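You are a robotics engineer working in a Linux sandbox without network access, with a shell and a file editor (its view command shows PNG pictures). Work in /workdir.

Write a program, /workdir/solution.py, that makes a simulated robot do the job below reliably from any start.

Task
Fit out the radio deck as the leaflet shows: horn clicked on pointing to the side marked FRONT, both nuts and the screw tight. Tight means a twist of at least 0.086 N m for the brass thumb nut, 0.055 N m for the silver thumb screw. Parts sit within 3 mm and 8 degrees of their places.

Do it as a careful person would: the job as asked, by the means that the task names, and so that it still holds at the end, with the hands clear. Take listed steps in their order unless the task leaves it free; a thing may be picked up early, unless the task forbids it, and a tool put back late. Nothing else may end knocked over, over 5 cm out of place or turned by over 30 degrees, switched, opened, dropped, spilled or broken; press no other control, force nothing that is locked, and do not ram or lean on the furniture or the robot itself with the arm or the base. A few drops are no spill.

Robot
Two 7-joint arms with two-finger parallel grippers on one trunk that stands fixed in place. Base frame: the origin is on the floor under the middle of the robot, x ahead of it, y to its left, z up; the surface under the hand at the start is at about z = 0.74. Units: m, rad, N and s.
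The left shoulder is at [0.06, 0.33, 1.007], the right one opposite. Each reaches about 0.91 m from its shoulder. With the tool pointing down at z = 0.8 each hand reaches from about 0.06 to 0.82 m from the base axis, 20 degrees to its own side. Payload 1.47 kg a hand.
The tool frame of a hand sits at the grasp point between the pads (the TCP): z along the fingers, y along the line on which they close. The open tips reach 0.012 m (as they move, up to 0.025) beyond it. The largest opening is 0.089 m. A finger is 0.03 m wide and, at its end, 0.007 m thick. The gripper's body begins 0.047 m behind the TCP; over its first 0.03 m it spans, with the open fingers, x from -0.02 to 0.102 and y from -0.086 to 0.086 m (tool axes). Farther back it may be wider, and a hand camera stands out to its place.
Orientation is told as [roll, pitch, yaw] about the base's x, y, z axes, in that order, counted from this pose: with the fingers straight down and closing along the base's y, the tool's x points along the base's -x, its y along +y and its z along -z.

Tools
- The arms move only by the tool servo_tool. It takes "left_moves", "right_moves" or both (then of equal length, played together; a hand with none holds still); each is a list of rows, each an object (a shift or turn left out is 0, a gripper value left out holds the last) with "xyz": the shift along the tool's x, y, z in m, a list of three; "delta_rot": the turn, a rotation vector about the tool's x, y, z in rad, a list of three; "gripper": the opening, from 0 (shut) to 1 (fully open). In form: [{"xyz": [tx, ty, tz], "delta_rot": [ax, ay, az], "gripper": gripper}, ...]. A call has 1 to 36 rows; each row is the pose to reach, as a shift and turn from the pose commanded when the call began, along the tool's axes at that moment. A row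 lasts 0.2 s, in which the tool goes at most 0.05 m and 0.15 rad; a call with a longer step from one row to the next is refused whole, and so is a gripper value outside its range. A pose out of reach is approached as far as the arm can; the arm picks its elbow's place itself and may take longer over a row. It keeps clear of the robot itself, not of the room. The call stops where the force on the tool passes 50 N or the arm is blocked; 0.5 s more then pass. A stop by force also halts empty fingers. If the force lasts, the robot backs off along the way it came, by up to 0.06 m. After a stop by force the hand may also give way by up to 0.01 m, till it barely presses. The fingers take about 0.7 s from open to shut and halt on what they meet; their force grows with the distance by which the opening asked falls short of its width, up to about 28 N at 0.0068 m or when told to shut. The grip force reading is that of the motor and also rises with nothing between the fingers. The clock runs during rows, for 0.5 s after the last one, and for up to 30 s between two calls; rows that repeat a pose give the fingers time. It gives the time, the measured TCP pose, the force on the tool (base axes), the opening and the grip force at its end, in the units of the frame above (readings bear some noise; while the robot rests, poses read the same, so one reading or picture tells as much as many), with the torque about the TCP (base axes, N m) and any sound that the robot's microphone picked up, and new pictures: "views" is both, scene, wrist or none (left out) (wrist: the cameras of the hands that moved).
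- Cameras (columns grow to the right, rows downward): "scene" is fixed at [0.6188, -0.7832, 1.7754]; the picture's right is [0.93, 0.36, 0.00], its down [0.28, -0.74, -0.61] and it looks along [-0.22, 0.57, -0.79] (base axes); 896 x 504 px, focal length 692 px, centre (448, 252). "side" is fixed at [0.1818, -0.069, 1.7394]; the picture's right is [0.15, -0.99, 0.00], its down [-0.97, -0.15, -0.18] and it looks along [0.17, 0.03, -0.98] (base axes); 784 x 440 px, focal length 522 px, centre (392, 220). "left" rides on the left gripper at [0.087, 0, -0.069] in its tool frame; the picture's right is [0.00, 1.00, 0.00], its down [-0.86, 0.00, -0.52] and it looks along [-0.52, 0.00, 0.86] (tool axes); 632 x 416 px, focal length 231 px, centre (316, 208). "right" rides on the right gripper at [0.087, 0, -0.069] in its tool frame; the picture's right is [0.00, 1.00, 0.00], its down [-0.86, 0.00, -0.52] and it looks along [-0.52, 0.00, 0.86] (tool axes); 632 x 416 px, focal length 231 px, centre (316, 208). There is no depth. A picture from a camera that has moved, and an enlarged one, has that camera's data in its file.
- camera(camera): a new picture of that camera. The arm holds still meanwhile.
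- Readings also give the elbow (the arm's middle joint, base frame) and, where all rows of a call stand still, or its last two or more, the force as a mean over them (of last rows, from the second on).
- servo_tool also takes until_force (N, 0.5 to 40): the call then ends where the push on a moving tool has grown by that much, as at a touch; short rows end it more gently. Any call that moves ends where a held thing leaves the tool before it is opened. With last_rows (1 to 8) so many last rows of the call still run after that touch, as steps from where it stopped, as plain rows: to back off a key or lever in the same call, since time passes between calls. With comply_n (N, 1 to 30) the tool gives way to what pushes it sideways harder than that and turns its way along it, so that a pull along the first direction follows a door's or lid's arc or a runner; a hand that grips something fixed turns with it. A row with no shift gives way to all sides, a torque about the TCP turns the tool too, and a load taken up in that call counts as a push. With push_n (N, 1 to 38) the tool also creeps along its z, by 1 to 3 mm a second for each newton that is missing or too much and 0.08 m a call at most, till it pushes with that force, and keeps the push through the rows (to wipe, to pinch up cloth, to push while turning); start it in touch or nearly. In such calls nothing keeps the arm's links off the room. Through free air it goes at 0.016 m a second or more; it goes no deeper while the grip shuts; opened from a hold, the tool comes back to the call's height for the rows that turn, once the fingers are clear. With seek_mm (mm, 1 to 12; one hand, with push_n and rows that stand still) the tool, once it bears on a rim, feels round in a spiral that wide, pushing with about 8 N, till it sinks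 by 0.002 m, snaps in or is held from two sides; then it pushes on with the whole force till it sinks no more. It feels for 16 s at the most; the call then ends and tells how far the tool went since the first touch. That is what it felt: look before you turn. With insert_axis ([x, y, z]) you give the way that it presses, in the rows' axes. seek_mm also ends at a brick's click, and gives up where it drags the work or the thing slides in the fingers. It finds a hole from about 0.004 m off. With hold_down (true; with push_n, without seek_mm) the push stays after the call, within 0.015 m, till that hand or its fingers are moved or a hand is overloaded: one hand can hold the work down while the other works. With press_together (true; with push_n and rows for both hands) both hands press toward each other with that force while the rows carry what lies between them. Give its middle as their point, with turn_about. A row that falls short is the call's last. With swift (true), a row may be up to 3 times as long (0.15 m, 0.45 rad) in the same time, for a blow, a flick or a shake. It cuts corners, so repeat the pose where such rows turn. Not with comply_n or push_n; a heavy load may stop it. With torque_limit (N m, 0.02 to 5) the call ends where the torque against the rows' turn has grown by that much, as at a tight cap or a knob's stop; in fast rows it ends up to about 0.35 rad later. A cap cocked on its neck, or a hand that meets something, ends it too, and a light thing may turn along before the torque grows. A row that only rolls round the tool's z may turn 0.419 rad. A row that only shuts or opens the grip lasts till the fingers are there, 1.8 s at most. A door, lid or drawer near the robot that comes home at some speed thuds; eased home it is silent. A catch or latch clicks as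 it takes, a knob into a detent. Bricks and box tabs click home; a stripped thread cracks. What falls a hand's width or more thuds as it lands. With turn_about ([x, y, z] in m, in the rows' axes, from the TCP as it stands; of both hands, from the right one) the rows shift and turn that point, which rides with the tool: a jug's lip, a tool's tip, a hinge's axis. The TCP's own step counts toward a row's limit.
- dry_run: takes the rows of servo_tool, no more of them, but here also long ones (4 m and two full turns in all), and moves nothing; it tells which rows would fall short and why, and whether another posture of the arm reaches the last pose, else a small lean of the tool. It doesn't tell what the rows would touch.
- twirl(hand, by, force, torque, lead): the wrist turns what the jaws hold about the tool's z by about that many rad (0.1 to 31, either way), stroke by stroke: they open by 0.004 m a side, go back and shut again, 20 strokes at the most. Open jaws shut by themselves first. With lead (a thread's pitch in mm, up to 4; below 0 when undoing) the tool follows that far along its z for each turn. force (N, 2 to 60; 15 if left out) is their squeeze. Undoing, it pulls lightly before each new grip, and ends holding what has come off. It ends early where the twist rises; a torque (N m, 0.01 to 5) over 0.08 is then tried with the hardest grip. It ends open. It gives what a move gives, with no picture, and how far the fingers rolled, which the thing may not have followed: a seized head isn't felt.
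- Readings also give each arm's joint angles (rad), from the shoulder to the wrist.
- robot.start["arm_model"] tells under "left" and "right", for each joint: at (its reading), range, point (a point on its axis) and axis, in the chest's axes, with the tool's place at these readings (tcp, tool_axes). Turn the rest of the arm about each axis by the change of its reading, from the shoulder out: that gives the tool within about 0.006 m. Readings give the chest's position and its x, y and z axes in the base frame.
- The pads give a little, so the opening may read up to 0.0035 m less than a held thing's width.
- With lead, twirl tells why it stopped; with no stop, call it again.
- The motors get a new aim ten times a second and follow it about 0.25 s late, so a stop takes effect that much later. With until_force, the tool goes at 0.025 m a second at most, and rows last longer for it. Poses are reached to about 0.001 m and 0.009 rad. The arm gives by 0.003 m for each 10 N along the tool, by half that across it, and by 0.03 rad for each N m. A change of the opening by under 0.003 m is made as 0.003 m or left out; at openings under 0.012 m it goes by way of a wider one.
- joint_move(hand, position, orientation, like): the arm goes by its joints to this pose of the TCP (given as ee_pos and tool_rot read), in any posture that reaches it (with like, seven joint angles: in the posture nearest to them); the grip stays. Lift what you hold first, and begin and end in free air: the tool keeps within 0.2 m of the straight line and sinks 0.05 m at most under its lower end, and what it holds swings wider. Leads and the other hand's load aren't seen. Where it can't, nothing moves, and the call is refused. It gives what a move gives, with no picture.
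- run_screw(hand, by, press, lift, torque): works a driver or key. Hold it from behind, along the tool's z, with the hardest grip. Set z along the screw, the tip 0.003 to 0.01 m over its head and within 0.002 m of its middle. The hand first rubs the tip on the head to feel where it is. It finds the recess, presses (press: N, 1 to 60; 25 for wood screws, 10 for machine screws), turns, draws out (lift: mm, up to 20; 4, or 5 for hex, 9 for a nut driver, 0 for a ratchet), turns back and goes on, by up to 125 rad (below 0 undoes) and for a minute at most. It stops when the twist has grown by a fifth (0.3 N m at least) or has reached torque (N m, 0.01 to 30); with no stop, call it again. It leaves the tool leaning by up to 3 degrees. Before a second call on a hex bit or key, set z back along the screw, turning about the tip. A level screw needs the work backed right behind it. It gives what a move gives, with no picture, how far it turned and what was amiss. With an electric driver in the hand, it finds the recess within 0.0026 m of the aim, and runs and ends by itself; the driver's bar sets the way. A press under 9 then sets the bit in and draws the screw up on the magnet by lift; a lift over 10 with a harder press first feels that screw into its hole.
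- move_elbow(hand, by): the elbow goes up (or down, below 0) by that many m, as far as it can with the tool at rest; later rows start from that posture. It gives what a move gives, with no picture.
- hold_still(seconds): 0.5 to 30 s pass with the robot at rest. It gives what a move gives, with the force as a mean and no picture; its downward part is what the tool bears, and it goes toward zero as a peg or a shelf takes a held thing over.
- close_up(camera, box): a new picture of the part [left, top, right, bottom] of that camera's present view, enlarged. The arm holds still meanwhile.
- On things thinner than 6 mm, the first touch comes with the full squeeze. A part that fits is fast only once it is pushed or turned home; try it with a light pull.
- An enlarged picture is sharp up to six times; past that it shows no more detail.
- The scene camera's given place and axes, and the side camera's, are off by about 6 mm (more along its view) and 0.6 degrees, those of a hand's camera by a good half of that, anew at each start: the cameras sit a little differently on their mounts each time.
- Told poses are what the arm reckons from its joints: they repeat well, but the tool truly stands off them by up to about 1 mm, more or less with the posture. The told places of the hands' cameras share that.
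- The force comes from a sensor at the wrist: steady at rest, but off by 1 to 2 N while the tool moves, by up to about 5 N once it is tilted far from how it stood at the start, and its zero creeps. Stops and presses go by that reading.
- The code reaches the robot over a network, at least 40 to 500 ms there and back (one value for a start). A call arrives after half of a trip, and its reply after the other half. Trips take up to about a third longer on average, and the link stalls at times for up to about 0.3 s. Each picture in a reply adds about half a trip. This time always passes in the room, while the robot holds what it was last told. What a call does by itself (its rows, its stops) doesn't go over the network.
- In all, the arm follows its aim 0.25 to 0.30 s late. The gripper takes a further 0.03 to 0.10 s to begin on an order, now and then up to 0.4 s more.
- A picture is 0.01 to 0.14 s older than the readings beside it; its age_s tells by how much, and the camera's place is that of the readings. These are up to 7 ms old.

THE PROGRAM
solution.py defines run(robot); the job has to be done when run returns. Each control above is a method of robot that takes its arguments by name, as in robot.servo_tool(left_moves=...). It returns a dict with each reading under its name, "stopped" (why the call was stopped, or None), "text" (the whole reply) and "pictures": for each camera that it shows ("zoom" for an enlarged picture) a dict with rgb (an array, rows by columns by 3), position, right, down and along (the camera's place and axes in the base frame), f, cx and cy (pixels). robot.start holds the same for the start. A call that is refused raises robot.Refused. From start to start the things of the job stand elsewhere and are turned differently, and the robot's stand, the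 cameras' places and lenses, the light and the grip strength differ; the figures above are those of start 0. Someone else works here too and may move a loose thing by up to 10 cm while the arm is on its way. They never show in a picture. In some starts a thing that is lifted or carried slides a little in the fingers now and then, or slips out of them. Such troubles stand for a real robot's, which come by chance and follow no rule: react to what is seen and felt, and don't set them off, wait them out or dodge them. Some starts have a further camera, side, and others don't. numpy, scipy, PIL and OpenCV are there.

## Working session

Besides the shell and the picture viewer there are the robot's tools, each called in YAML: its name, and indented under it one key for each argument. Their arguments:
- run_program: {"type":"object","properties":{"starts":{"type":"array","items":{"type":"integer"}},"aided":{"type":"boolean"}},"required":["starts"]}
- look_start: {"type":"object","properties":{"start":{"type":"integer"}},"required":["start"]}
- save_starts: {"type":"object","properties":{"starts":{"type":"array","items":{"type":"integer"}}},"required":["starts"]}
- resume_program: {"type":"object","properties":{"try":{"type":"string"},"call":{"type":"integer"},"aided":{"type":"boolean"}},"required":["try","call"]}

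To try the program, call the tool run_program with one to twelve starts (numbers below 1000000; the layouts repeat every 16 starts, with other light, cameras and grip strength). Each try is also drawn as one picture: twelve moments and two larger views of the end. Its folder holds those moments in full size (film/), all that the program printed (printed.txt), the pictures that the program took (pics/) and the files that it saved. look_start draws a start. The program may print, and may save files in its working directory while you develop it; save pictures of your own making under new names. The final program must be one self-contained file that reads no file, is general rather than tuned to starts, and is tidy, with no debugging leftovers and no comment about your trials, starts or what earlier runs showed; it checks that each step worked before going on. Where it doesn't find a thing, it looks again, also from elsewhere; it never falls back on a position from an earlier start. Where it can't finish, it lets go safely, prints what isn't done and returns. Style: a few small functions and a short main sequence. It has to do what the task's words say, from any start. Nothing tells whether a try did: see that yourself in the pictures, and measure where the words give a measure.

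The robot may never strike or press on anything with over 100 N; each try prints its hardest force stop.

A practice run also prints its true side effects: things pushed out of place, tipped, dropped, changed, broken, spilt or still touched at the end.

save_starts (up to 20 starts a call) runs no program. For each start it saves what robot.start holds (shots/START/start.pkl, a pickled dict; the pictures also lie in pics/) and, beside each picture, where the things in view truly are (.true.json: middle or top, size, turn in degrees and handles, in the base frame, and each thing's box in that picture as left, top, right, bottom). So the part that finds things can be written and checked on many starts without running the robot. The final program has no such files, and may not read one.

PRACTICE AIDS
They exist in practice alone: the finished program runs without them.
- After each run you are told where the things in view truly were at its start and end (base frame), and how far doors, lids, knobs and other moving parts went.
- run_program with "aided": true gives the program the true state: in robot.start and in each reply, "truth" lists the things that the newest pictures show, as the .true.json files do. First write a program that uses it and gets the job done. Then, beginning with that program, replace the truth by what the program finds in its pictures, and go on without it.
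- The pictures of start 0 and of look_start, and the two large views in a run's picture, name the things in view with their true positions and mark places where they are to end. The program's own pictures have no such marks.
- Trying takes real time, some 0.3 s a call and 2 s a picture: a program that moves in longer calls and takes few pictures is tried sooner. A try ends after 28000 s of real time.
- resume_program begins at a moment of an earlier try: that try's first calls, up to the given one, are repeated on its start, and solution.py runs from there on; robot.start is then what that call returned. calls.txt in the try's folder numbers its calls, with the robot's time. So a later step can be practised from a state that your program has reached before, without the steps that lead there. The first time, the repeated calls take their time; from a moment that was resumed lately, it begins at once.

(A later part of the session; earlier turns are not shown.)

```bash
cd /workdir; cat src/f_plan.py src/g_move.py src/h_see.py
```

```text
# ---------------------------------------------------------------- the parts, and how to take them where they belong

TABLE = -10 * MM
LEANS = np.radians(np.add.outer([0, 90, 180, -90], [0, 15, 35, 45, 55, 75]).ravel())
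PAD_SPOTS = np.array([(0, 7), (0, 5), (0, 3.2), (9, 5), (-9, 5), (9, 3.2), (-9, 3.2), (11, 3.8), (-11, 3.8),
                      (12.5, 5), (-12.5, 5)]) * MM
YAWS = np.radians(np.arange(0, 360, 15))
ROOM_TO_TAKE, ROOM_TO_LEAVE = 10 * MM, 4.5 * MM


def grasps_of(pinches):
    """Tool poses in a part's frame, with their widths and how loosely they hold.

    A pinch is the yaw of the line on which the fingers close (None: the part's z), the width and the point taken.
    """
    poses, widths, costs = [], [], []
    for yaw, width, point in pinches:
        frame = pose(np.array(point) * MM, (np.pi / 2, 0, 0) if yaw is None else (0, 0, yaw - np.pi / 2))
        for flip in (0, np.pi):
            for lean in LEANS:
                T = frame @ pose(turn=(0, np.pi + lean, 0)) @ flat(0, 0, 0, flip)
                for aside, deep in PAD_SPOTS:
                    poses.append(T @ pose((aside, 0, deep - tip_reach(width * MM))))
                    widths.append(width * MM)
                    costs.append(60 * (0.007 - deep) + 40 * abs(aside))
    return np.array(poses), np.array(widths), np.array(costs)


class Part:
    """ups are the directions of its own frame that can point up while it lies still, the usual one first.

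    seat gives its x on the deck, its height when it is put on, and the height at which it begins to go in (mm).
    """

    def __init__(self, name, shape, ups, pinches, seat, yaws=(0,)):
        self.name, self.shape, self.yaws = name, shape, yaws
        self.seat, self.entry = pose((seat[0] * MM, 0, seat[1] * MM)), seat[2] * MM
        self.middle = (shape.points.min(0) + shape.points.max(0)) / 2
        self.radius = norm(shape.points - self.middle).max()
        self.rests = [self.resting(pose(turn=swing(up, UP))) for up in ups]
        self.grasps, self.widths, self.looseness = grasps_of(pinches)
        self.round = len(yaws) > 2
        self.pose, self.held, self.fitted = None, None, False

    def resting(self, T):
        """The pose turned as T, with its middle over the origin and its lowest point at z = 0."""
        return pose((*-apply(T, self.middle)[:2], -apply(T, self.shape.points)[:, 2].min())) @ T

    def twins(self, T):
        """The poses that look the same as T. Of a round part on its side, those with x level."""
        if self.round and abs(T[2, 2]) < 0.7:
            return [T @ flat(0, 0, 0, np.arctan2(-T[2, 0], T[2, 1]))]
        return [T @ flat(0, 0, 0, yaw) for yaw in self.yaws]

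    def like(self, T, other):
        """The pose that looks the same as T and is turned the least from the other."""
        if self.round:
            return T @ flat(0, 0, 0, yaw_of(inv(T) @ other))
        return min(self.twins(T), key=lambda twin: norm(turn_of(inv(twin) @ other)))

    def offset(self, T, other):
        """How far apart, and how far turned from each other, two poses of the part are."""
        return norm(apply(T, self.middle) - apply(other, self.middle)), norm(turn_of(inv(self.like(T, other)) @ other))

    @property
    def place(self):
        return apply(self.pose, self.middle)


def make_parts():
    across, nut = np.pi / 2, nut_shape()
    return [
        Part("servo", servo_shape(), [UP, Y, -Y], [(across, 19.7, (0, 0, 30)), (0, 54.7, (0, 0, 24))], (-48, 15.7, 45.5)),
        Part("clamp", clamp_shape(), [UP], [(across, 30, (0, 0, 4.2))], (-48, 44.2, 57.2), (0, np.pi)),
        Part("first nut", nut, [UP, Y], [(0, 14.2, (0, 0, 6.3))], (-13, 53.9, 57.2), YAWS),
        Part("second nut", nut, [UP, Y], [(0, 14.2, (0, 0, 6.3))], (-83, 53.9, 57.2), YAWS),
        Part("horn", horn_shape(), [UP, -UP, X, -X], [(0, 14.1, (0, 0, 6.2)), (across, 35.9, (0, -10.9, 4.8))], (-58, 57.5, 60.8)),
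        Part("screw", screw_shape(), [UP, Y, -UP], [(0, 12.6, (0, 0, 15)), (None, 18.9, (0, 0, 9.6))], (-58, 61, 64.2), YAWS),
        Part("pack", pack_shape(), [UP, -UP, Y, -Y, X, -X], [(across, 46.7, (0, 0, 20)), (None, 24.5, (0, 0, 12.2))], (43.6, 14.3, 30)),
    ]


def lattice(x0, x1, y0, y1, z0, z1, spacing=9.0):
    """Points on the faces of a box (mm)."""
    ticks = [np.linspace(a, b, int((b - a) / spacing) + 2) for a, b in ((x0, x1), (y0, y1), (z0, z1))]
    points = grid(*ticks)
    return points[((points == points.min(0)) | (points == points.max(0))).any(1)] * MM


def finger_points(opening):
    """The outlines of the fingers' plates and spines, in the tool's frame."""
    plate = np.vstack([rounded(15.6, 0, 38), np.c_[np.arange(-10.5, 11, 3), np.zeros(8)],
                       [(x, y) for x in (-15.6, 15.6) for y in range(6, 36, 4)]])
    spine = np.array([(x, y) for x in (-8.2, -2.7, 2.7, 8.2) for y in (6, 14, 25, 40)])
    points = np.vstack([np.c_[outline, np.full(len(outline), z)]
                        for outline, z in ((plate, 0.2), (plate, 3.8), (plate, 7.3), (spine, 11), (spine, 14))]) * MM
    return np.vstack([apply(T, points) for T in finger_poses(opening)])


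def body_points(opening):
    """The gripper's links, its body and camera, and the wrist, in the tool's frame."""
    links = opening / MM / 2 + 42
    camera = apply(pose((0.087, 0, -0.069), (0, -0.547, 0)), lattice(-13, 13, -14, 14, -26, 1))
    return np.vstack([lattice(-19, 19, -links + 20, links - 20, -30, -22), lattice(-20, 20, -links, links, -80, -47, 13),
                      lattice(-58, 38, -45, 45, -140, -90, 16), lattice(-48, 48, -48, 48, -290, -150, 24), camera])


class Relief:
    """The heights of what stands on the table, on a grid of 1 mm, for a hand to keep clear of."""
    HALF = np.array([480, 380])

    def __init__(self, parts):
        x, y = np.indices(2 * self.HALF + 1) * MM - self.HALF[:, None, None] * MM
        leaflet, neighbours = np.clip((y - 0.122) * 1.45, 0, 0.28), 0.07 * (x < -0.355)
        self.exact = TABLE + np.maximum(leaflet, neighbours)
        for shape, T in [(BOARD, np.eye(4)), (DECK, np.eye(4))] + [(p.shape, p.pose) for p in parts if p.pose is not None]:
            self.draw(shape, T)
        self.near, self.wide = (ndimage.maximum_filter(self.exact, size) for size in (3, 17))
        self.low = ndimage.minimum_filter(self.exact, 5)

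    def cells(self, points):
        cells = np.clip(np.rint(points[..., :2] / MM).astype(int) + self.HALF, 0, 2 * self.HALF)
        return cells[..., 0], cells[..., 1]

    def draw(self, shape, T):
        i, j = self.cells(apply(T, shape.points))
        i, j = np.mgrid[i.min():i.max() + 1, j.min():j.max() + 1].reshape(2, -1)
        ground = np.c_[(np.c_[i, j] - self.HALF) * MM, np.full(len(i), TABLE)]
        depth = shape.depth(apply(inv(T), ground + UP), apply(inv(T), ground))
        self.exact[i, j] = np.maximum(self.exact[i, j], TABLE + depth)

    def gap(self, heights, poses, points):
        """For each pose, how far the lowest of the points that ride with it is above the heights."""
        placed = points @ np.swapaxes(poses[..., :3, :3], -1, -2) + poses[..., None, :3, 3]
        return (placed[..., 2] - heights[self.cells(placed)]).min(-1)


def grasp_costs(hands, relief, part, T, room, seated=False):
    """For each hand and grasp, the cost of holding the part that way at pose T; infinite where it can't be done."""
    tools = T @ part.grasps
    lean, skew = angle(tools[:, :3, 2], -UP), abs(tools[:, 2, 1])
    costs = np.array([hand.strain(tools) + hand.strain(raised(tools, 0.04)) for hand in hands]) / 2
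    costs += part.looseness + 1.5 * lean + 2 * skew + [[0.1 * hand.parked] for hand in hands]
    costs[:, (lean > 1.1) | (skew > 0.45)] = np.inf
    if seated:
        costs[:, tools[:, 2, 0] < -0.3] = np.inf
    if seated and "nut" in part.name:
        costs[:, (lean > 0.01) | (norm(part.grasps[:, :2, 3]) > 1 * MM)] = np.inf
    if seated and part.name == "horn":
        costs[:, part.widths > part.widths[0]] = np.inf
    for width in np.unique(part.widths):
        some = np.flatnonzero(np.isfinite(costs).any(0) & (part.widths == width))
        fingers = np.vstack([finger_points(width), finger_points(width + room)])
        tips = relief.gap(relief.near, tools[some], fingers)
        body = relief.gap(relief.wide, tools[some], body_points(width + room))
        tight = 200 * np.maximum(0, 1.3 * MM - tips) + 30 * np.maximum(0, 0.025 - body)
        costs[:, some] += np.where((tips > 0.4 * MM) & (body > 6 * MM), tight, np.inf)
    return costs


def free_spots(relief, radius, count=4):
    """Places on the board with room round them, well apart from one another."""
    clear = ndimage.distance_transform_edt(abs(relief.exact) < 0.5 * MM) * MM
    clear = np.minimum(clear, radius + 0.03) - 0.05 * norm(np.indices(clear.shape).T - relief.HALF).T * MM
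    spots = []
    for _ in range(count):
        cell = np.array(np.unravel_index(clear.argmax(), clear.shape))
        spots.append((cell - relief.HALF) * MM)
        clear[max(0, cell[0] - 70):cell[0] + 70, max(0, cell[1] - 70):cell[1] + 70] = -1
    return spots


def plan(hands, relief, part):
    """The hand, the grasp and the pose to set the part down in: its seat, or a stop on the way to a better grasp."""
    def costs_at(poses, room, seated=False):
        return np.array([grasp_costs(hands, relief, part, T, room, seated) for T in poses])
    twins, seats = part.twins(part.pose), part.twins(part.seat)
    here, ahead, stops = costs_at(twins, ROOM_TO_TAKE), costs_at(seats, ROOM_TO_LEAVE, seated=True), []
    if (here.min(0) + ahead).min() > 6:
        rests = part.rests[1:] if part.name == "screw" else part.rests
        stops = [flat(*spot, 0, yaw) @ rest for spot in free_spots(relief, part.radius)
                 for rest in rests for yaw in YAWS[::2]]
        stops = [T for T in stops if relief.gap(relief.wide, T, part.shape.points) > -0.5 * MM]
        there, best = costs_at(stops, ROOM_TO_TAKE), ahead.min(0)
        for _ in range(2):
            via = there + (there + best).min((1, 2))[:, None, None] + 1
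            best = np.minimum(best, via.min(0))
        ahead = np.concatenate([ahead, via])
    total = here.min(0) + ahead
    if not np.isfinite(total.min()):
        raise Trouble("no hand has a clear way to take it")
    goal, hand, grasp = np.unravel_index(total.argmin(), total.shape)
    part.pose = twins[here[:, hand, grasp].argmin()]
    return hands[hand], grasp, (seats + stops)[goal], goal < len(seats)


# ---------------------------------------------------------------- moving about

class Job:
    def __init__(self, robot):
        self.hands = [Hand(robot, side) for side in ("left", "right")]
        self.parts = make_parts()

    def relief(self, without=None):
        return Relief([part for part in self.parts if part is not without])

    def screen(self, picture, without=None):
        """Tells a picture which known things may stand in front of what is looked for."""
        known = [(DECK, np.eye(4))] * (without is not DECK)
        known += [(part.shape, part.pose) for part in self.parts if part.pose is not None and part is not without]
        picture.screens = picture.screens[:2] + [(shape, T, -0.2 * MM) for shape, T in known]
        return picture


def glide(hand, way, opening=None):
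    """Through free air, by way of some poses."""
    way = [hand.tool, *way]
    if not hand.follow([T for a, b in zip(way, way[1:]) for T in between(a, b, 0.03)], opening):
        raise Trouble(f"the {hand.side} arm was stopped: {hand.reply['stopped']}")


def travel(hand, goal, relief=None, cargo=np.zeros((0, 3)), margin=0.03, opening=None):
    """Goes up, across and down to goal, with the hand and the cargo's points a margin above everything."""
    poses = np.array(hand.leg(goal))
    lifts = np.zeros(len(poses))
    if relief is not None:
        points = np.vstack([finger_points(opening or hand.width), finger_points(hand.width), cargo,
                            body_points(max(hand.width, opening or 0))])
        lifts = ndimage.maximum_filter1d(np.maximum(0, margin - relief.gap(relief.wide, poses, points)), 5)
    way = [raised(T, lift) for T, lift in zip(poses, lifts)]
    glide(hand, way[:1] * 2)
    for first in range(0, len(way), 24):
        glide(hand, way[first:first + 24], opening)
        hand.raise_elbow()
    if not hand.is_at(way[-1]):
        glide(hand, way[-1:])
    if not hand.is_at(way[-1]):
        raise Trouble(f"the {hand.side} arm does not reach")
    glide(hand, [goal])


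def park(hand, relief=None):
    if not hand.parked:
        aside = hand.shoulder + hand.base[:3, :3] @ (0.27, 0.17 * hand.sign, 0.02)
        travel(hand, hand.rolled(aside, -UP, -0.5 * hand.sign), relief, margin=0.08)
        hand.parked = True


def bring_out(job, hand, relief=None):
    """Makes room for a hand to work."""
    park(job.hands[hand is job.hands[0]], relief)
    hand.parked = False


def overlook(hand, spot, height, ahead, lean=0.3):
    """The tool pose that has the camera straight above a spot, with the fingers on the side opposite to ahead."""
    out = unit(np.array([*ahead[:2], 0]))
    T = pose(turn=lean * np.cross(out, UP)) @ flat(0, 0, 0, np.arctan2(-out[1], -out[0])) @ DOWN
    return pose(spot + height * UP - apply(T, hand.mount[:3, 3])) @ T


# ---------------------------------------------------------------- finding the deck

def board_in(picture, level):
    """The pose of the green board in a picture, up to a half turn; None unless it is all there."""
    red, green, blue = cv2.GaussianBlur(picture.smooth, (0, 0), 1).transpose(2, 0, 1)
    mask = ((green > 1.12 * red + 3) & (green > blue + 2)).astype(np.uint8)
    mask = cv2.morphologyEx(mask, cv2.MORPH_OPEN, np.ones((3, 3)))
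    for outline in cv2.findContours(cv2.dilate(mask, np.ones((9, 9))), cv2.RETR_EXTERNAL, cv2.CHAIN_APPROX_NONE)[0]:
        within = cv2.drawContours(np.zeros_like(mask), [outline], 0, 1, -1) & mask
        points = picture.at_height(np.argwhere(within)[:, ::-1].astype(float), level)
        centre, size, turn = cv2.minAreaRect(points[:, :2].astype(np.float32))
        if abs(max(size) - 0.595) < 0.035 and abs(min(size) - 0.215) < 0.025:
            return flat(*centre, level, np.radians(turn + 90 * (size[0] < size[1])))
    return None


def find_deck(job):
    """Looks down from high above until the board is in view, and anchors both hands to the deck on it."""
    hand = job.hands[0]
    bring_out(job, hand)
    for x, y in ((0.5, 0.02), (0.62, 0.1), (0.42, -0.08), (0.5, 0.25), (0.55, -0.15)):
        travel(hand, overlook(hand, np.array([x, y, 0.75]), 0.44, X, 0.45), opening=FULL_OPENING)
        fit_fingers(hand)
        board = board_in(hand.picture(), 0.74 - TABLE)
        if board is not None:
            picture = hand.picture(board[:3, 3], 0.12)
            deck, found = max((fit_pose(DECK, picture, board @ flat(0, 0, 0, yaw), (0.01, 0.01, 0.002, 0.002, 0.002, 0.03),
                                        (15, 6)) for yaw in (0, np.pi)), key=lambda fit: fit[1].mean())
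            if found.mean() > 0.5:
                for each in job.hands:
                    each.anchor(flat(*deck[:3, 3], yaw_of(deck)))
                return
    raise Trouble("the deck is nowhere to be seen")


def fit_fingers(hand):
    """Finds how the camera truly sits from where it sees the fingers. Returns the picture."""
    picture = hand.picture(hand.tool[:3, 3], 0.04)
    picture.screens, fingers = [], finger_poses(hand.width)
    x, found = fit_edges([(FINGER, picture)] * 2,
                         lambda x: [inv(hand.mount @ hand.fix @ pose(x[:3], x[3:])) @ T for T in fingers],
                         [0.004] * 3 + [0.006] * 3, (9, 4, 2))
    if found.mean() > 0.6:
        hand.fix = hand.fix @ pose(x[:3], x[3:])
    return picture


def calibrate(job, hand):
    """Sees the servo's well from four sides, and fits the camera's seat and the deck's pose together."""
    relief, well = job.relief(), np.array([-0.048, 0, 0.04])
    bring_out(job, hand, relief)
    out = (well - hand.shoulder) * (1, 1, 0)
    at = well + 0.07 * UP - unit(out) * max(0, norm(out) - 0.66)
    pictures, close = [], []
    for roll in (-2.2, -0.75, 0.75, 2.2):
        travel(hand, hand.rolled(at, -UP, roll * hand.sign), relief, opening=0.06)
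        if abs(roll) < 1:
            close.append(fit_fingers(hand))
        pictures.append(hand.picture(well, 0.05))
    views = [(DECK, picture) for picture in pictures] + [(FINGER, picture) for picture in close for _ in range(2)]
    fingers = finger_poses(hand.width) * len(close)

    def seen_at(x):
        fix, deck, slack = hand.fix @ pose(x[:3], x[3:6]), pose(x[6:9], x[9:12]), pose(x[12:15], x[15:])
        return [inv(p.told @ fix) @ deck for p in pictures] + [inv(hand.mount @ fix) @ slack @ T for T in fingers]
    spread = [0.002] * 3 + [0.006] * 3 + [0.006, 0.006, 0.003, 0.002, 0.002, 0.02] + [0.0006] * 3 + [0.002] * 3
    x, found = fit_edges(views, seen_at, spread, (8, 4, 2))
    if found.mean() < 0.6:
        raise Trouble(f"the {hand.side} camera does not make out the deck")
    hand.fix, slack = hand.fix @ pose(x[:3], x[3:6]), pose(x[12:15], x[15:])
    hand.mount, hand.tool = inv(slack) @ hand.mount, hand.tool @ slack
    hand.anchor(pose(x[6:9], x[9:12]))
```

```bash
cd /workdir; cat src/i_find.py src/j_carry.py src/k_fit.py
```

```text
# ---------------------------------------------------------------- finding the parts

LOOKOUTS = [(0, (-0.165, -0.04), 0.36, Y), (1, (0.165, -0.04), 0.36, Y), (0, (-0.04, -0.07), 0.3, Y + X),
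            (1, (0.04, -0.07), 0.3, Y - X), (0, (-0.24, -0.1), 0.27, Y - X), (1, (0.25, -0.1), 0.27, Y + X)]
FAIR_SHARE, GOOD_SHARE = 0.63, 0.8


def tint(rgb, colour):
    """How much (0 to 1) pixels are of a colour."""
    r, g, b = np.moveaxis(np.log(rgb + 10.0), -1, 0)
    ruddy, golden = r - g, g - b
    margin = {"grey": 0.2 - np.maximum(abs(ruddy), 0.8 * abs(golden)), "red": ruddy - 0.7, "blue": -0.3 - golden,
              "yellow": 0.7 * np.minimum(golden - np.maximum(0.5, 0.33 + 1.3 * ruddy), 0.4 + 2 * ruddy)}[colour]
    return np.clip(0.5 + 6 * margin, 0, 1)


def likeness(shape, picture, T):
    """How well (0 to 1) the worst of a shape's colours shows where it should."""
    shares, eye = [], apply(inv(T), picture.camera[:3, 3])
    for colour, marks in shape.marks.items():
        points = apply(T, marks[shape.depth(eye, marks) == 0])
        uv = picture.project(points[~picture.screened(points)])
        if picture.inside(uv).sum() > 2:
            shares.append(tint(sample(picture.smooth, uv[None, picture.inside(uv)]), colour).mean())
    return min(shares, default=0)


def stands_out(image, size):
    """What is left of an image when all patches wider than size are taken away."""
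    return cv2.morphologyEx(image.astype(np.float32), cv2.MORPH_TOPHAT, np.ones((size, size)))


def paint(part, rgb):
    """How much each cell (1 mm) of a plan of the table has of the look that sets this part apart."""
    light = rgb.max(-1) / np.median(rgb.max(-1))
    if part.name == "servo":
        return stands_out(tint(rgb, "grey") * (light < 0.65), 58)
    if part.name == "screw":
        return stands_out(tint(rgb, "grey") * (light > 0.65), 21)
    if part.round:
        return stands_out(np.log((rgb[..., 1] + 6) / (rgb[..., 2] + 6)), 19) * tint(rgb, "yellow")
    return tint(rgb, next(iter(part.shape.marks)))


def sightings(job, part, picture, count=4):
    """The places where a picture shows a patch of the part's look and size, the likeliest first."""
    points = np.moveaxis(np.mgrid[-0.35:0.35:MM, -0.19:0.135:MM], 0, -1)
    points = np.dstack([points, np.full(points.shape[:2], part.middle[2])])
    uv, heed = picture.project(points), np.ones(picture.rgb.shape[:2], np.float32)
    for shape, T, _ in job.screen(picture, part).screens:
        outline = cv2.convexHull(picture.project(apply(T, shape.points)).astype(np.int32))
        cv2.fillConvexPoly(heed, outline, 0.3 * (shape is DECK and part.name != "servo"))
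    look = paint(part, sample(picture.smooth, uv)) * sample(cv2.erode(heed, np.ones((3, 3))), uv) * picture.inside(uv)
    score = cv2.GaussianBlur(look, (0, 0), 0.5 * part.radius / MM, borderType=cv2.BORDER_CONSTANT)
    peaks = (score == ndimage.maximum_filter(score, int(1.5 * part.radius / MM))) & (score > 0.06)
    return [np.average(points, (0, 1), look * (norm(points - peak) < 1.3 * part.radius) + 1e-9)
            for peak in points[peaks][np.argsort(-score[peaks])[:count]]]


def settled(part, T, picture, relief):
    """A fitted pose put right by the knowledge that the part lies on something."""
    T = part.twins(T)[0]
    up = max((sign * rest[2, :3] for rest in part.rests for sign in (1, -1)), key=lambda up: up @ T[2, :3])
    if angle(up, T[2, :3]) < (0.14 if part.round else 0.05):
        T = turned(T, swing(T[:3, :3] @ up, UP), apply(T, part.middle))
    gap, ray = relief.gap(relief.low, T, part.shape.points), apply(T, part.middle) - picture.camera[:3, 3]
    return pose(-gap * ray / ray[2]) @ T if -15 * MM < gap < 4 * MM else T


def slid(part, picture, T, reach):
    """A pose shifted across the view, by up to reach, onto the picture's edges, and how well it lies there."""
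    _, uv, normals = visible_edges(part.shape, picture, inv(picture.camera) @ T)
    if len(uv) < 30:
        return 0, T
    middle = apply(T, part.middle)
    shift, score = best_slide(picture, uv, normals, reach * picture.f / norm(middle - picture.camera[:3, 3]))
    T = pose(picture.at_height(picture.project(middle) + shift, middle[2]) - middle) @ T
    return score * (1 + likeness(part.shape, picture, T)), T


def tipped(part, picture, T):
    """Tips, turns and lifts a guess step by step while it lies better on the picture's edges."""
    reach = 0.001 + 0.1 * part.radius
    score, T = slid(part, picture, T, reach)
    for _ in range(6):
        middle = apply(T, part.middle)
        ray = unit(middle - picture.camera[:3, 3])
        steps = [turned(T, sign * turn, middle) for sign in (1, -1) for turn in (0.13 * X, 0.13 * Y, 0.05 * UP)]
        steps += [pose(sign * 0.006 * ray) @ T for sign in (1, -1) if not part.round]
        better, step = max((slid(part, picture, step, reach) for step in steps), key=lambda pair: pair[0])
        if better < 1.01 * score:
            break
        score, T = better, step
    return T


def guesses(part, picture, relief, place, rests, reach):
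    """The part laid down near a place in every way, each slid onto the picture's edges; the best few."""
    ticks = np.linspace(-0.7, 0.7, 21) * part.radius
    around, tried = relief.exact[relief.cells(place + grid(ticks, ticks, [0]))], []
    for level in np.unique(np.round([np.median(around), around.min(), min(around.max(), np.median(around) + 0.008)], 3)):
        for rest in rests:
            middle = picture.at_height(picture.project(place), level + apply(rest, part.middle)[2])
            yaws = [0] if part.round and abs(rest[2, 2]) > 0.7 else np.radians(np.arange(0, 360, 8))
            tried += [slid(part, picture, flat(*middle[:2], level, yaw) @ rest, reach) for yaw in yaws]
    best = []
    for _, T in sorted(tried, key=lambda pair: -pair[0]):
        if len(best) < 5 and all(part.offset(T, other)[1] > 0.3 or abs(T - other)[2, 3] > 5 * MM for other in best):
            best.append(T)
    return best


def trials(part, picture, relief, place, reach):
    """Batches of guesses, from the likely to the unlikely."""
    if part.pose is not None:
        yield [slid(part, picture, part.pose, reach)[1]]
    usual = 2 if part.name == "screw" else 1
    yield guesses(part, picture, relief, place, part.rests[:usual], reach)
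    yield guesses(part, picture, relief, place, part.rests[usual:], reach)


def judge(part, picture, relief, guess, slack):
    """Fits a guess. Gives what speaks for the outcome, the share of its edges that were found, and its pose."""
    T, found = fit_pose(part.shape, picture, guess, (0.005, 0.005, 0.004 * slack, 0.1 * slack, 0.1 * slack, 0.15), (3,))
    like, gap = likeness(part.shape, picture, T), relief.gap(relief.low, T, part.shape.points)
    expected = part.pose is not None and np.less(part.offset(T, part.pose), (0.005, 0.3)).all()
    odd = int(T[2, 2] < 0.7 and part.name != "screw") + int(relief.exact[relief.cells(T[:3, 3])] > 0.01)
    plausible = 1 - 0.06 * slack - 0.15 * odd - min(0.25, 30 * max(0, abs(gap) - 2 * MM))
    if found.mean() * (1 if expected else plausible) < FAIR_SHARE or len(found) < 40 or like < (0.05 if expected else 0.25):
        return 0, 0, None
    return (found.sum() - 0.7 * (~found).sum()) * (1 + like) * plausible, found.mean(), T


def recognise(job, part, hand, place):
    """Takes a close-up of a place and sets the part's pose from it, or to None where the part is not there."""
    relief, reach = job.relief(without=part), 0.004 + 0.4 * part.radius
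    picture = job.screen(hand.picture(place, part.radius + reach), part)
    best = 0, 0, None
    for batch in trials(part, picture, relief, place, reach):
        fits = [judge(part, picture, relief, T, 0.1) for T in batch]
        fits += [judge(part, picture, relief, tipped(part, picture, T), 1) for T in batch[:3]]
        best = max([best] + fits, key=lambda fit: fit[0])
        if best[1] > GOOD_SHARE:
            break
    if best[2] is not None and not part.round:
        flips = [best[2] @ pose(part.middle, np.pi * axis) @ pose(-part.middle) for axis in (X, Y, UP)]
        best = max([best] + [judge(part, picture, relief, T, 1) for T in flips], key=lambda fit: fit[0])
    part.pose = None if best[2] is None else settled(part, best[2], picture, relief)


def search(job, parts):
    """Looks for the parts from one lookout after another until all are found."""
    for side, spot, height, ahead in LOOKOUTS:
        if any(part.pose is None for part in parts):
            hand, spot, relief = job.hands[side], np.array([*spot, 0]), job.relief()
            bring_out(job, hand, relief)
            travel(hand, overlook(hand, spot, height, ahead), relief, margin=0.05, opening=FULL_OPENING)
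            picture = hand.picture(spot, 0.52 * height)
            for part in sorted(parts, key=lambda part: -part.radius):
                for place in sightings(job, part, picture) if part.pose is None else []:
                    recognise(job, part, hand, place)
                    if part.pose is not None:
                        break


# ---------------------------------------------------------------- taking, carrying and lining up

def backed(T, by):
    return T @ pose((0, 0, -by))


def above(part, tool):
    """The tool pose drawn back from a grasp until the finger tips are well clear of the part."""
    return backed(tool, tip_reach(0.02) - apply(inv(tool) @ part.pose, part.shape.points)[:, 2].min() + 0.016)


def approach(job, part):
    """Brings a hand over the part, looking again until it lies where the plan has it."""
    for _ in range(6):
        if part.pose is None:
            search(job, [part])
        if part.pose is None:
            raise Trouble("it is nowhere to be seen")
        hand, grasp, goal, seated = plan(job.hands, job.relief(without=part), part)
        planned, relief = part.pose, job.relief()
        bring_out(job, hand, relief)
        travel(hand, above(part, planned @ part.grasps[grasp]), relief, opening=part.widths[grasp] + ROOM_TO_TAKE)
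        recognise(job, part, hand, part.place)
        if part.pose is not None and np.less(part.offset(part.pose, planned), (0.004, 0.1)).all():
            part.pose = part.like(part.pose, planned)
            return hand, grasp, goal, seated
    raise Trouble("it does not stay where it was seen")


def take(job, hand, part, grasp):
    """Goes down round the part, shuts the fingers and lifts it."""
    tool = part.pose @ part.grasps[grasp]
    start = above(part, tool)
    hand.follow([start] * 2)
    if not hand.straight(tool, 0.004, until_force=6):
        hand.straight(start)
        raise Trouble("the fingers met something on the way down")
    hand.grip(0)
    if not -0.004 < hand.width - part.widths[grasp] < 0.003:
        hand.grip(part.widths[grasp] + ROOM_TO_TAKE)
        hand.straight(start)
        raise Trouble(f"the fingers shut to {hand.width / MM:.1f} mm")
    part.held = inv(part.grasps[grasp])
    hand.straight(raised(hand.tool, 0.025), 0.006)


def see_held(hand, part):
    """Finds how the part sits in the fingers."""
    picture = hand.picture(apply(hand.tool @ part.held, part.middle), part.radius + 0.005)
    guess = hand.tool @ part.held
    T, found = fit_pose(part.shape, picture, guess, (0.002, 0.0004, 0.001, 0.01, 0.08, 0.02), (4, 2), hand.tool[:3, :3])
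    if found.mean() < 0.5:
        raise Trouble("it is not in the fingers as it should be")
    part.pose = part.like(T, guess)
    part.held = inv(hand.tool) @ part.pose


def see_deck(job, hand, point):
    """Anchors the hand afresh to the deck round a point."""
    picture = job.screen(hand.picture(point, 0.05), DECK)
    deck, found = fit_pose(DECK, picture, np.eye(4), (0.002, 0.002, 0.0005, 0.001, 0.001, 0.01), (4, 2))
    if found.mean() > 0.55:
        hand.anchor(deck)


def carry(job, hand, part, goal):
    travel(hand, goal @ inv(part.held), job.relief(without=part), apply(part.held, part.shape.points[::5]), 0.012)


def line_up(job, hand, part, goal, tries):
    """Brings the held part to a pose over the deck, by eye."""
    for attempt in range(tries):
        see_held(hand, part)
        see_deck(job, hand, goal[:3, 3])
        now = hand.tool @ part.held
        by = inv(now) @ part.like(goal, now)
        off = norm(apply(by, part.shape.points) - part.shape.points).max()
        if off < 0.6 * MM:
            return
        gain = 1 if off > 2 * MM else 0.6
        hand.straight(now @ pose(gain * by[:3, 3], gain * turn_of(by)) @ inv(part.held), 0.005)


def let_go(hand, part, room=ROOM_TO_LEAVE):
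    part.pose, part.held = hand.read_pose() @ part.held, None
    hand.grip(hand.width + room)
    hand.straight(above(part, hand.tool), 0.008)


def set_down(job, hand, part, goal):
    carry(job, hand, part, raised(goal, 0.008))
    see_held(hand, part)
    hand.straight(raised(part.like(goal, part.pose), -0.002) @ inv(part.held), 0.002, until_force=3)
    let_go(hand, part, ROOM_TO_TAKE)


def fetch(job, part):
    """Gets the part into a grasp that suits its seat, setting it down on the way if need be."""
    for _ in range(4):
        hand, grasp, goal, seated = approach(job, part)
        take(job, hand, part, grasp)
        see_held(hand, part)
        if seated:
            return hand, goal
        set_down(job, hand, part, goal)
    raise Trouble("no grasp was found that suits its seat")


def insert(job, hand, part, seat, depth):
    """Lowers the held part to depth. Where it catches, the hand gives way sideways, feels round, and looks again."""
    def height():
        return (hand.read_pose() @ part.held)[2, 3]
    ready = raised(seat, part.entry + 1 * MM - seat[2, 3])
    carry(job, hand, part, raised(ready, 0.007))
    for _ in range(4):
        line_up(job, hand, part, raised(ready, 0.007), 1)
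        line_up(job, hand, part, ready, 4)
        hand.straight(raised(hand.tool, seat[2, 3] - height() - 1.5 * MM), 0.002, until_force=3)
        for feel in ({"comply_n": 1}, {"seek_mm": 2}):
            if height() > depth:
                hand.press(5, **feel)
        see_held(hand, part)
        if height() < depth:
            return
        hand.straight(raised(hand.tool, ready[2, 3] + 0.007 - height()), 0.003)
    raise Trouble("it does not go in")


def inspect(job, hand, part, level, aside, upward):
    """Measures the pose of a part in its seat, where it is expected at a level, give or take aside and upward."""
    guess = part.like(part.seat, part.pose)
    guess[2, 3] = level
    see_deck(job, hand, guess[:3, 3])
    picture = job.screen(hand.picture(apply(guess, part.middle), part.radius + 0.005), part)
    T, found = fit_pose(part.shape, picture, guess, (aside, aside, upward, 5 * upward, 5 * upward, 0.1), (4, 2))
    if found.mean() < 0.55:
        raise Trouble("it is not seen in its seat")
    part.pose = T


# ---------------------------------------------------------------- the steps of the leaflet

def tighten(job, part, tips, sweep, twist):
    """Turns a nut or the screw home, in strokes of sweep with the finger tips at a height, until twist is felt."""
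    width, relief = part.widths[0], job.relief()
    stands = [flat(*part.seat[:2, 3], tips + tip_reach(width), yaw) @ DOWN for yaw in (YAWS if sweep > 1 else (0, np.pi))]
    hand, stand = min(((hand, T) for hand in job.hands for T in stands),
                      key=lambda pair: 0.5 * pair[0].parked + pair[0].strain(pair[1]) + 0.2 * abs(pair[0].roll(pair[1])))
    bring_out(job, hand, relief)
    travel(hand, raised(stand, 0.02), relief, margin=0.006, opening=width + 0.005)
    see_deck(job, hand, part.place)
    if not hand.straight(stand, 0.003, until_force=5):
        raise Trouble("the fingers do not get round it")
    felt = 0
    for _ in range(int(70 / sweep)):
        hand.twist(-sweep / 2 - yaw_of(inv(stand) @ hand.tool), width + 0.005)
        felt = 0 if hand.twist(sweep, 0, torque_limit=twist) else felt + 1
        if felt == 2 or hand.width < width - 0.003:
            break
    hand.twist(-yaw_of(inv(stand) @ hand.tool), width + 0.005)
    hand.straight(raised(stand, 0.02))
    return hand
```

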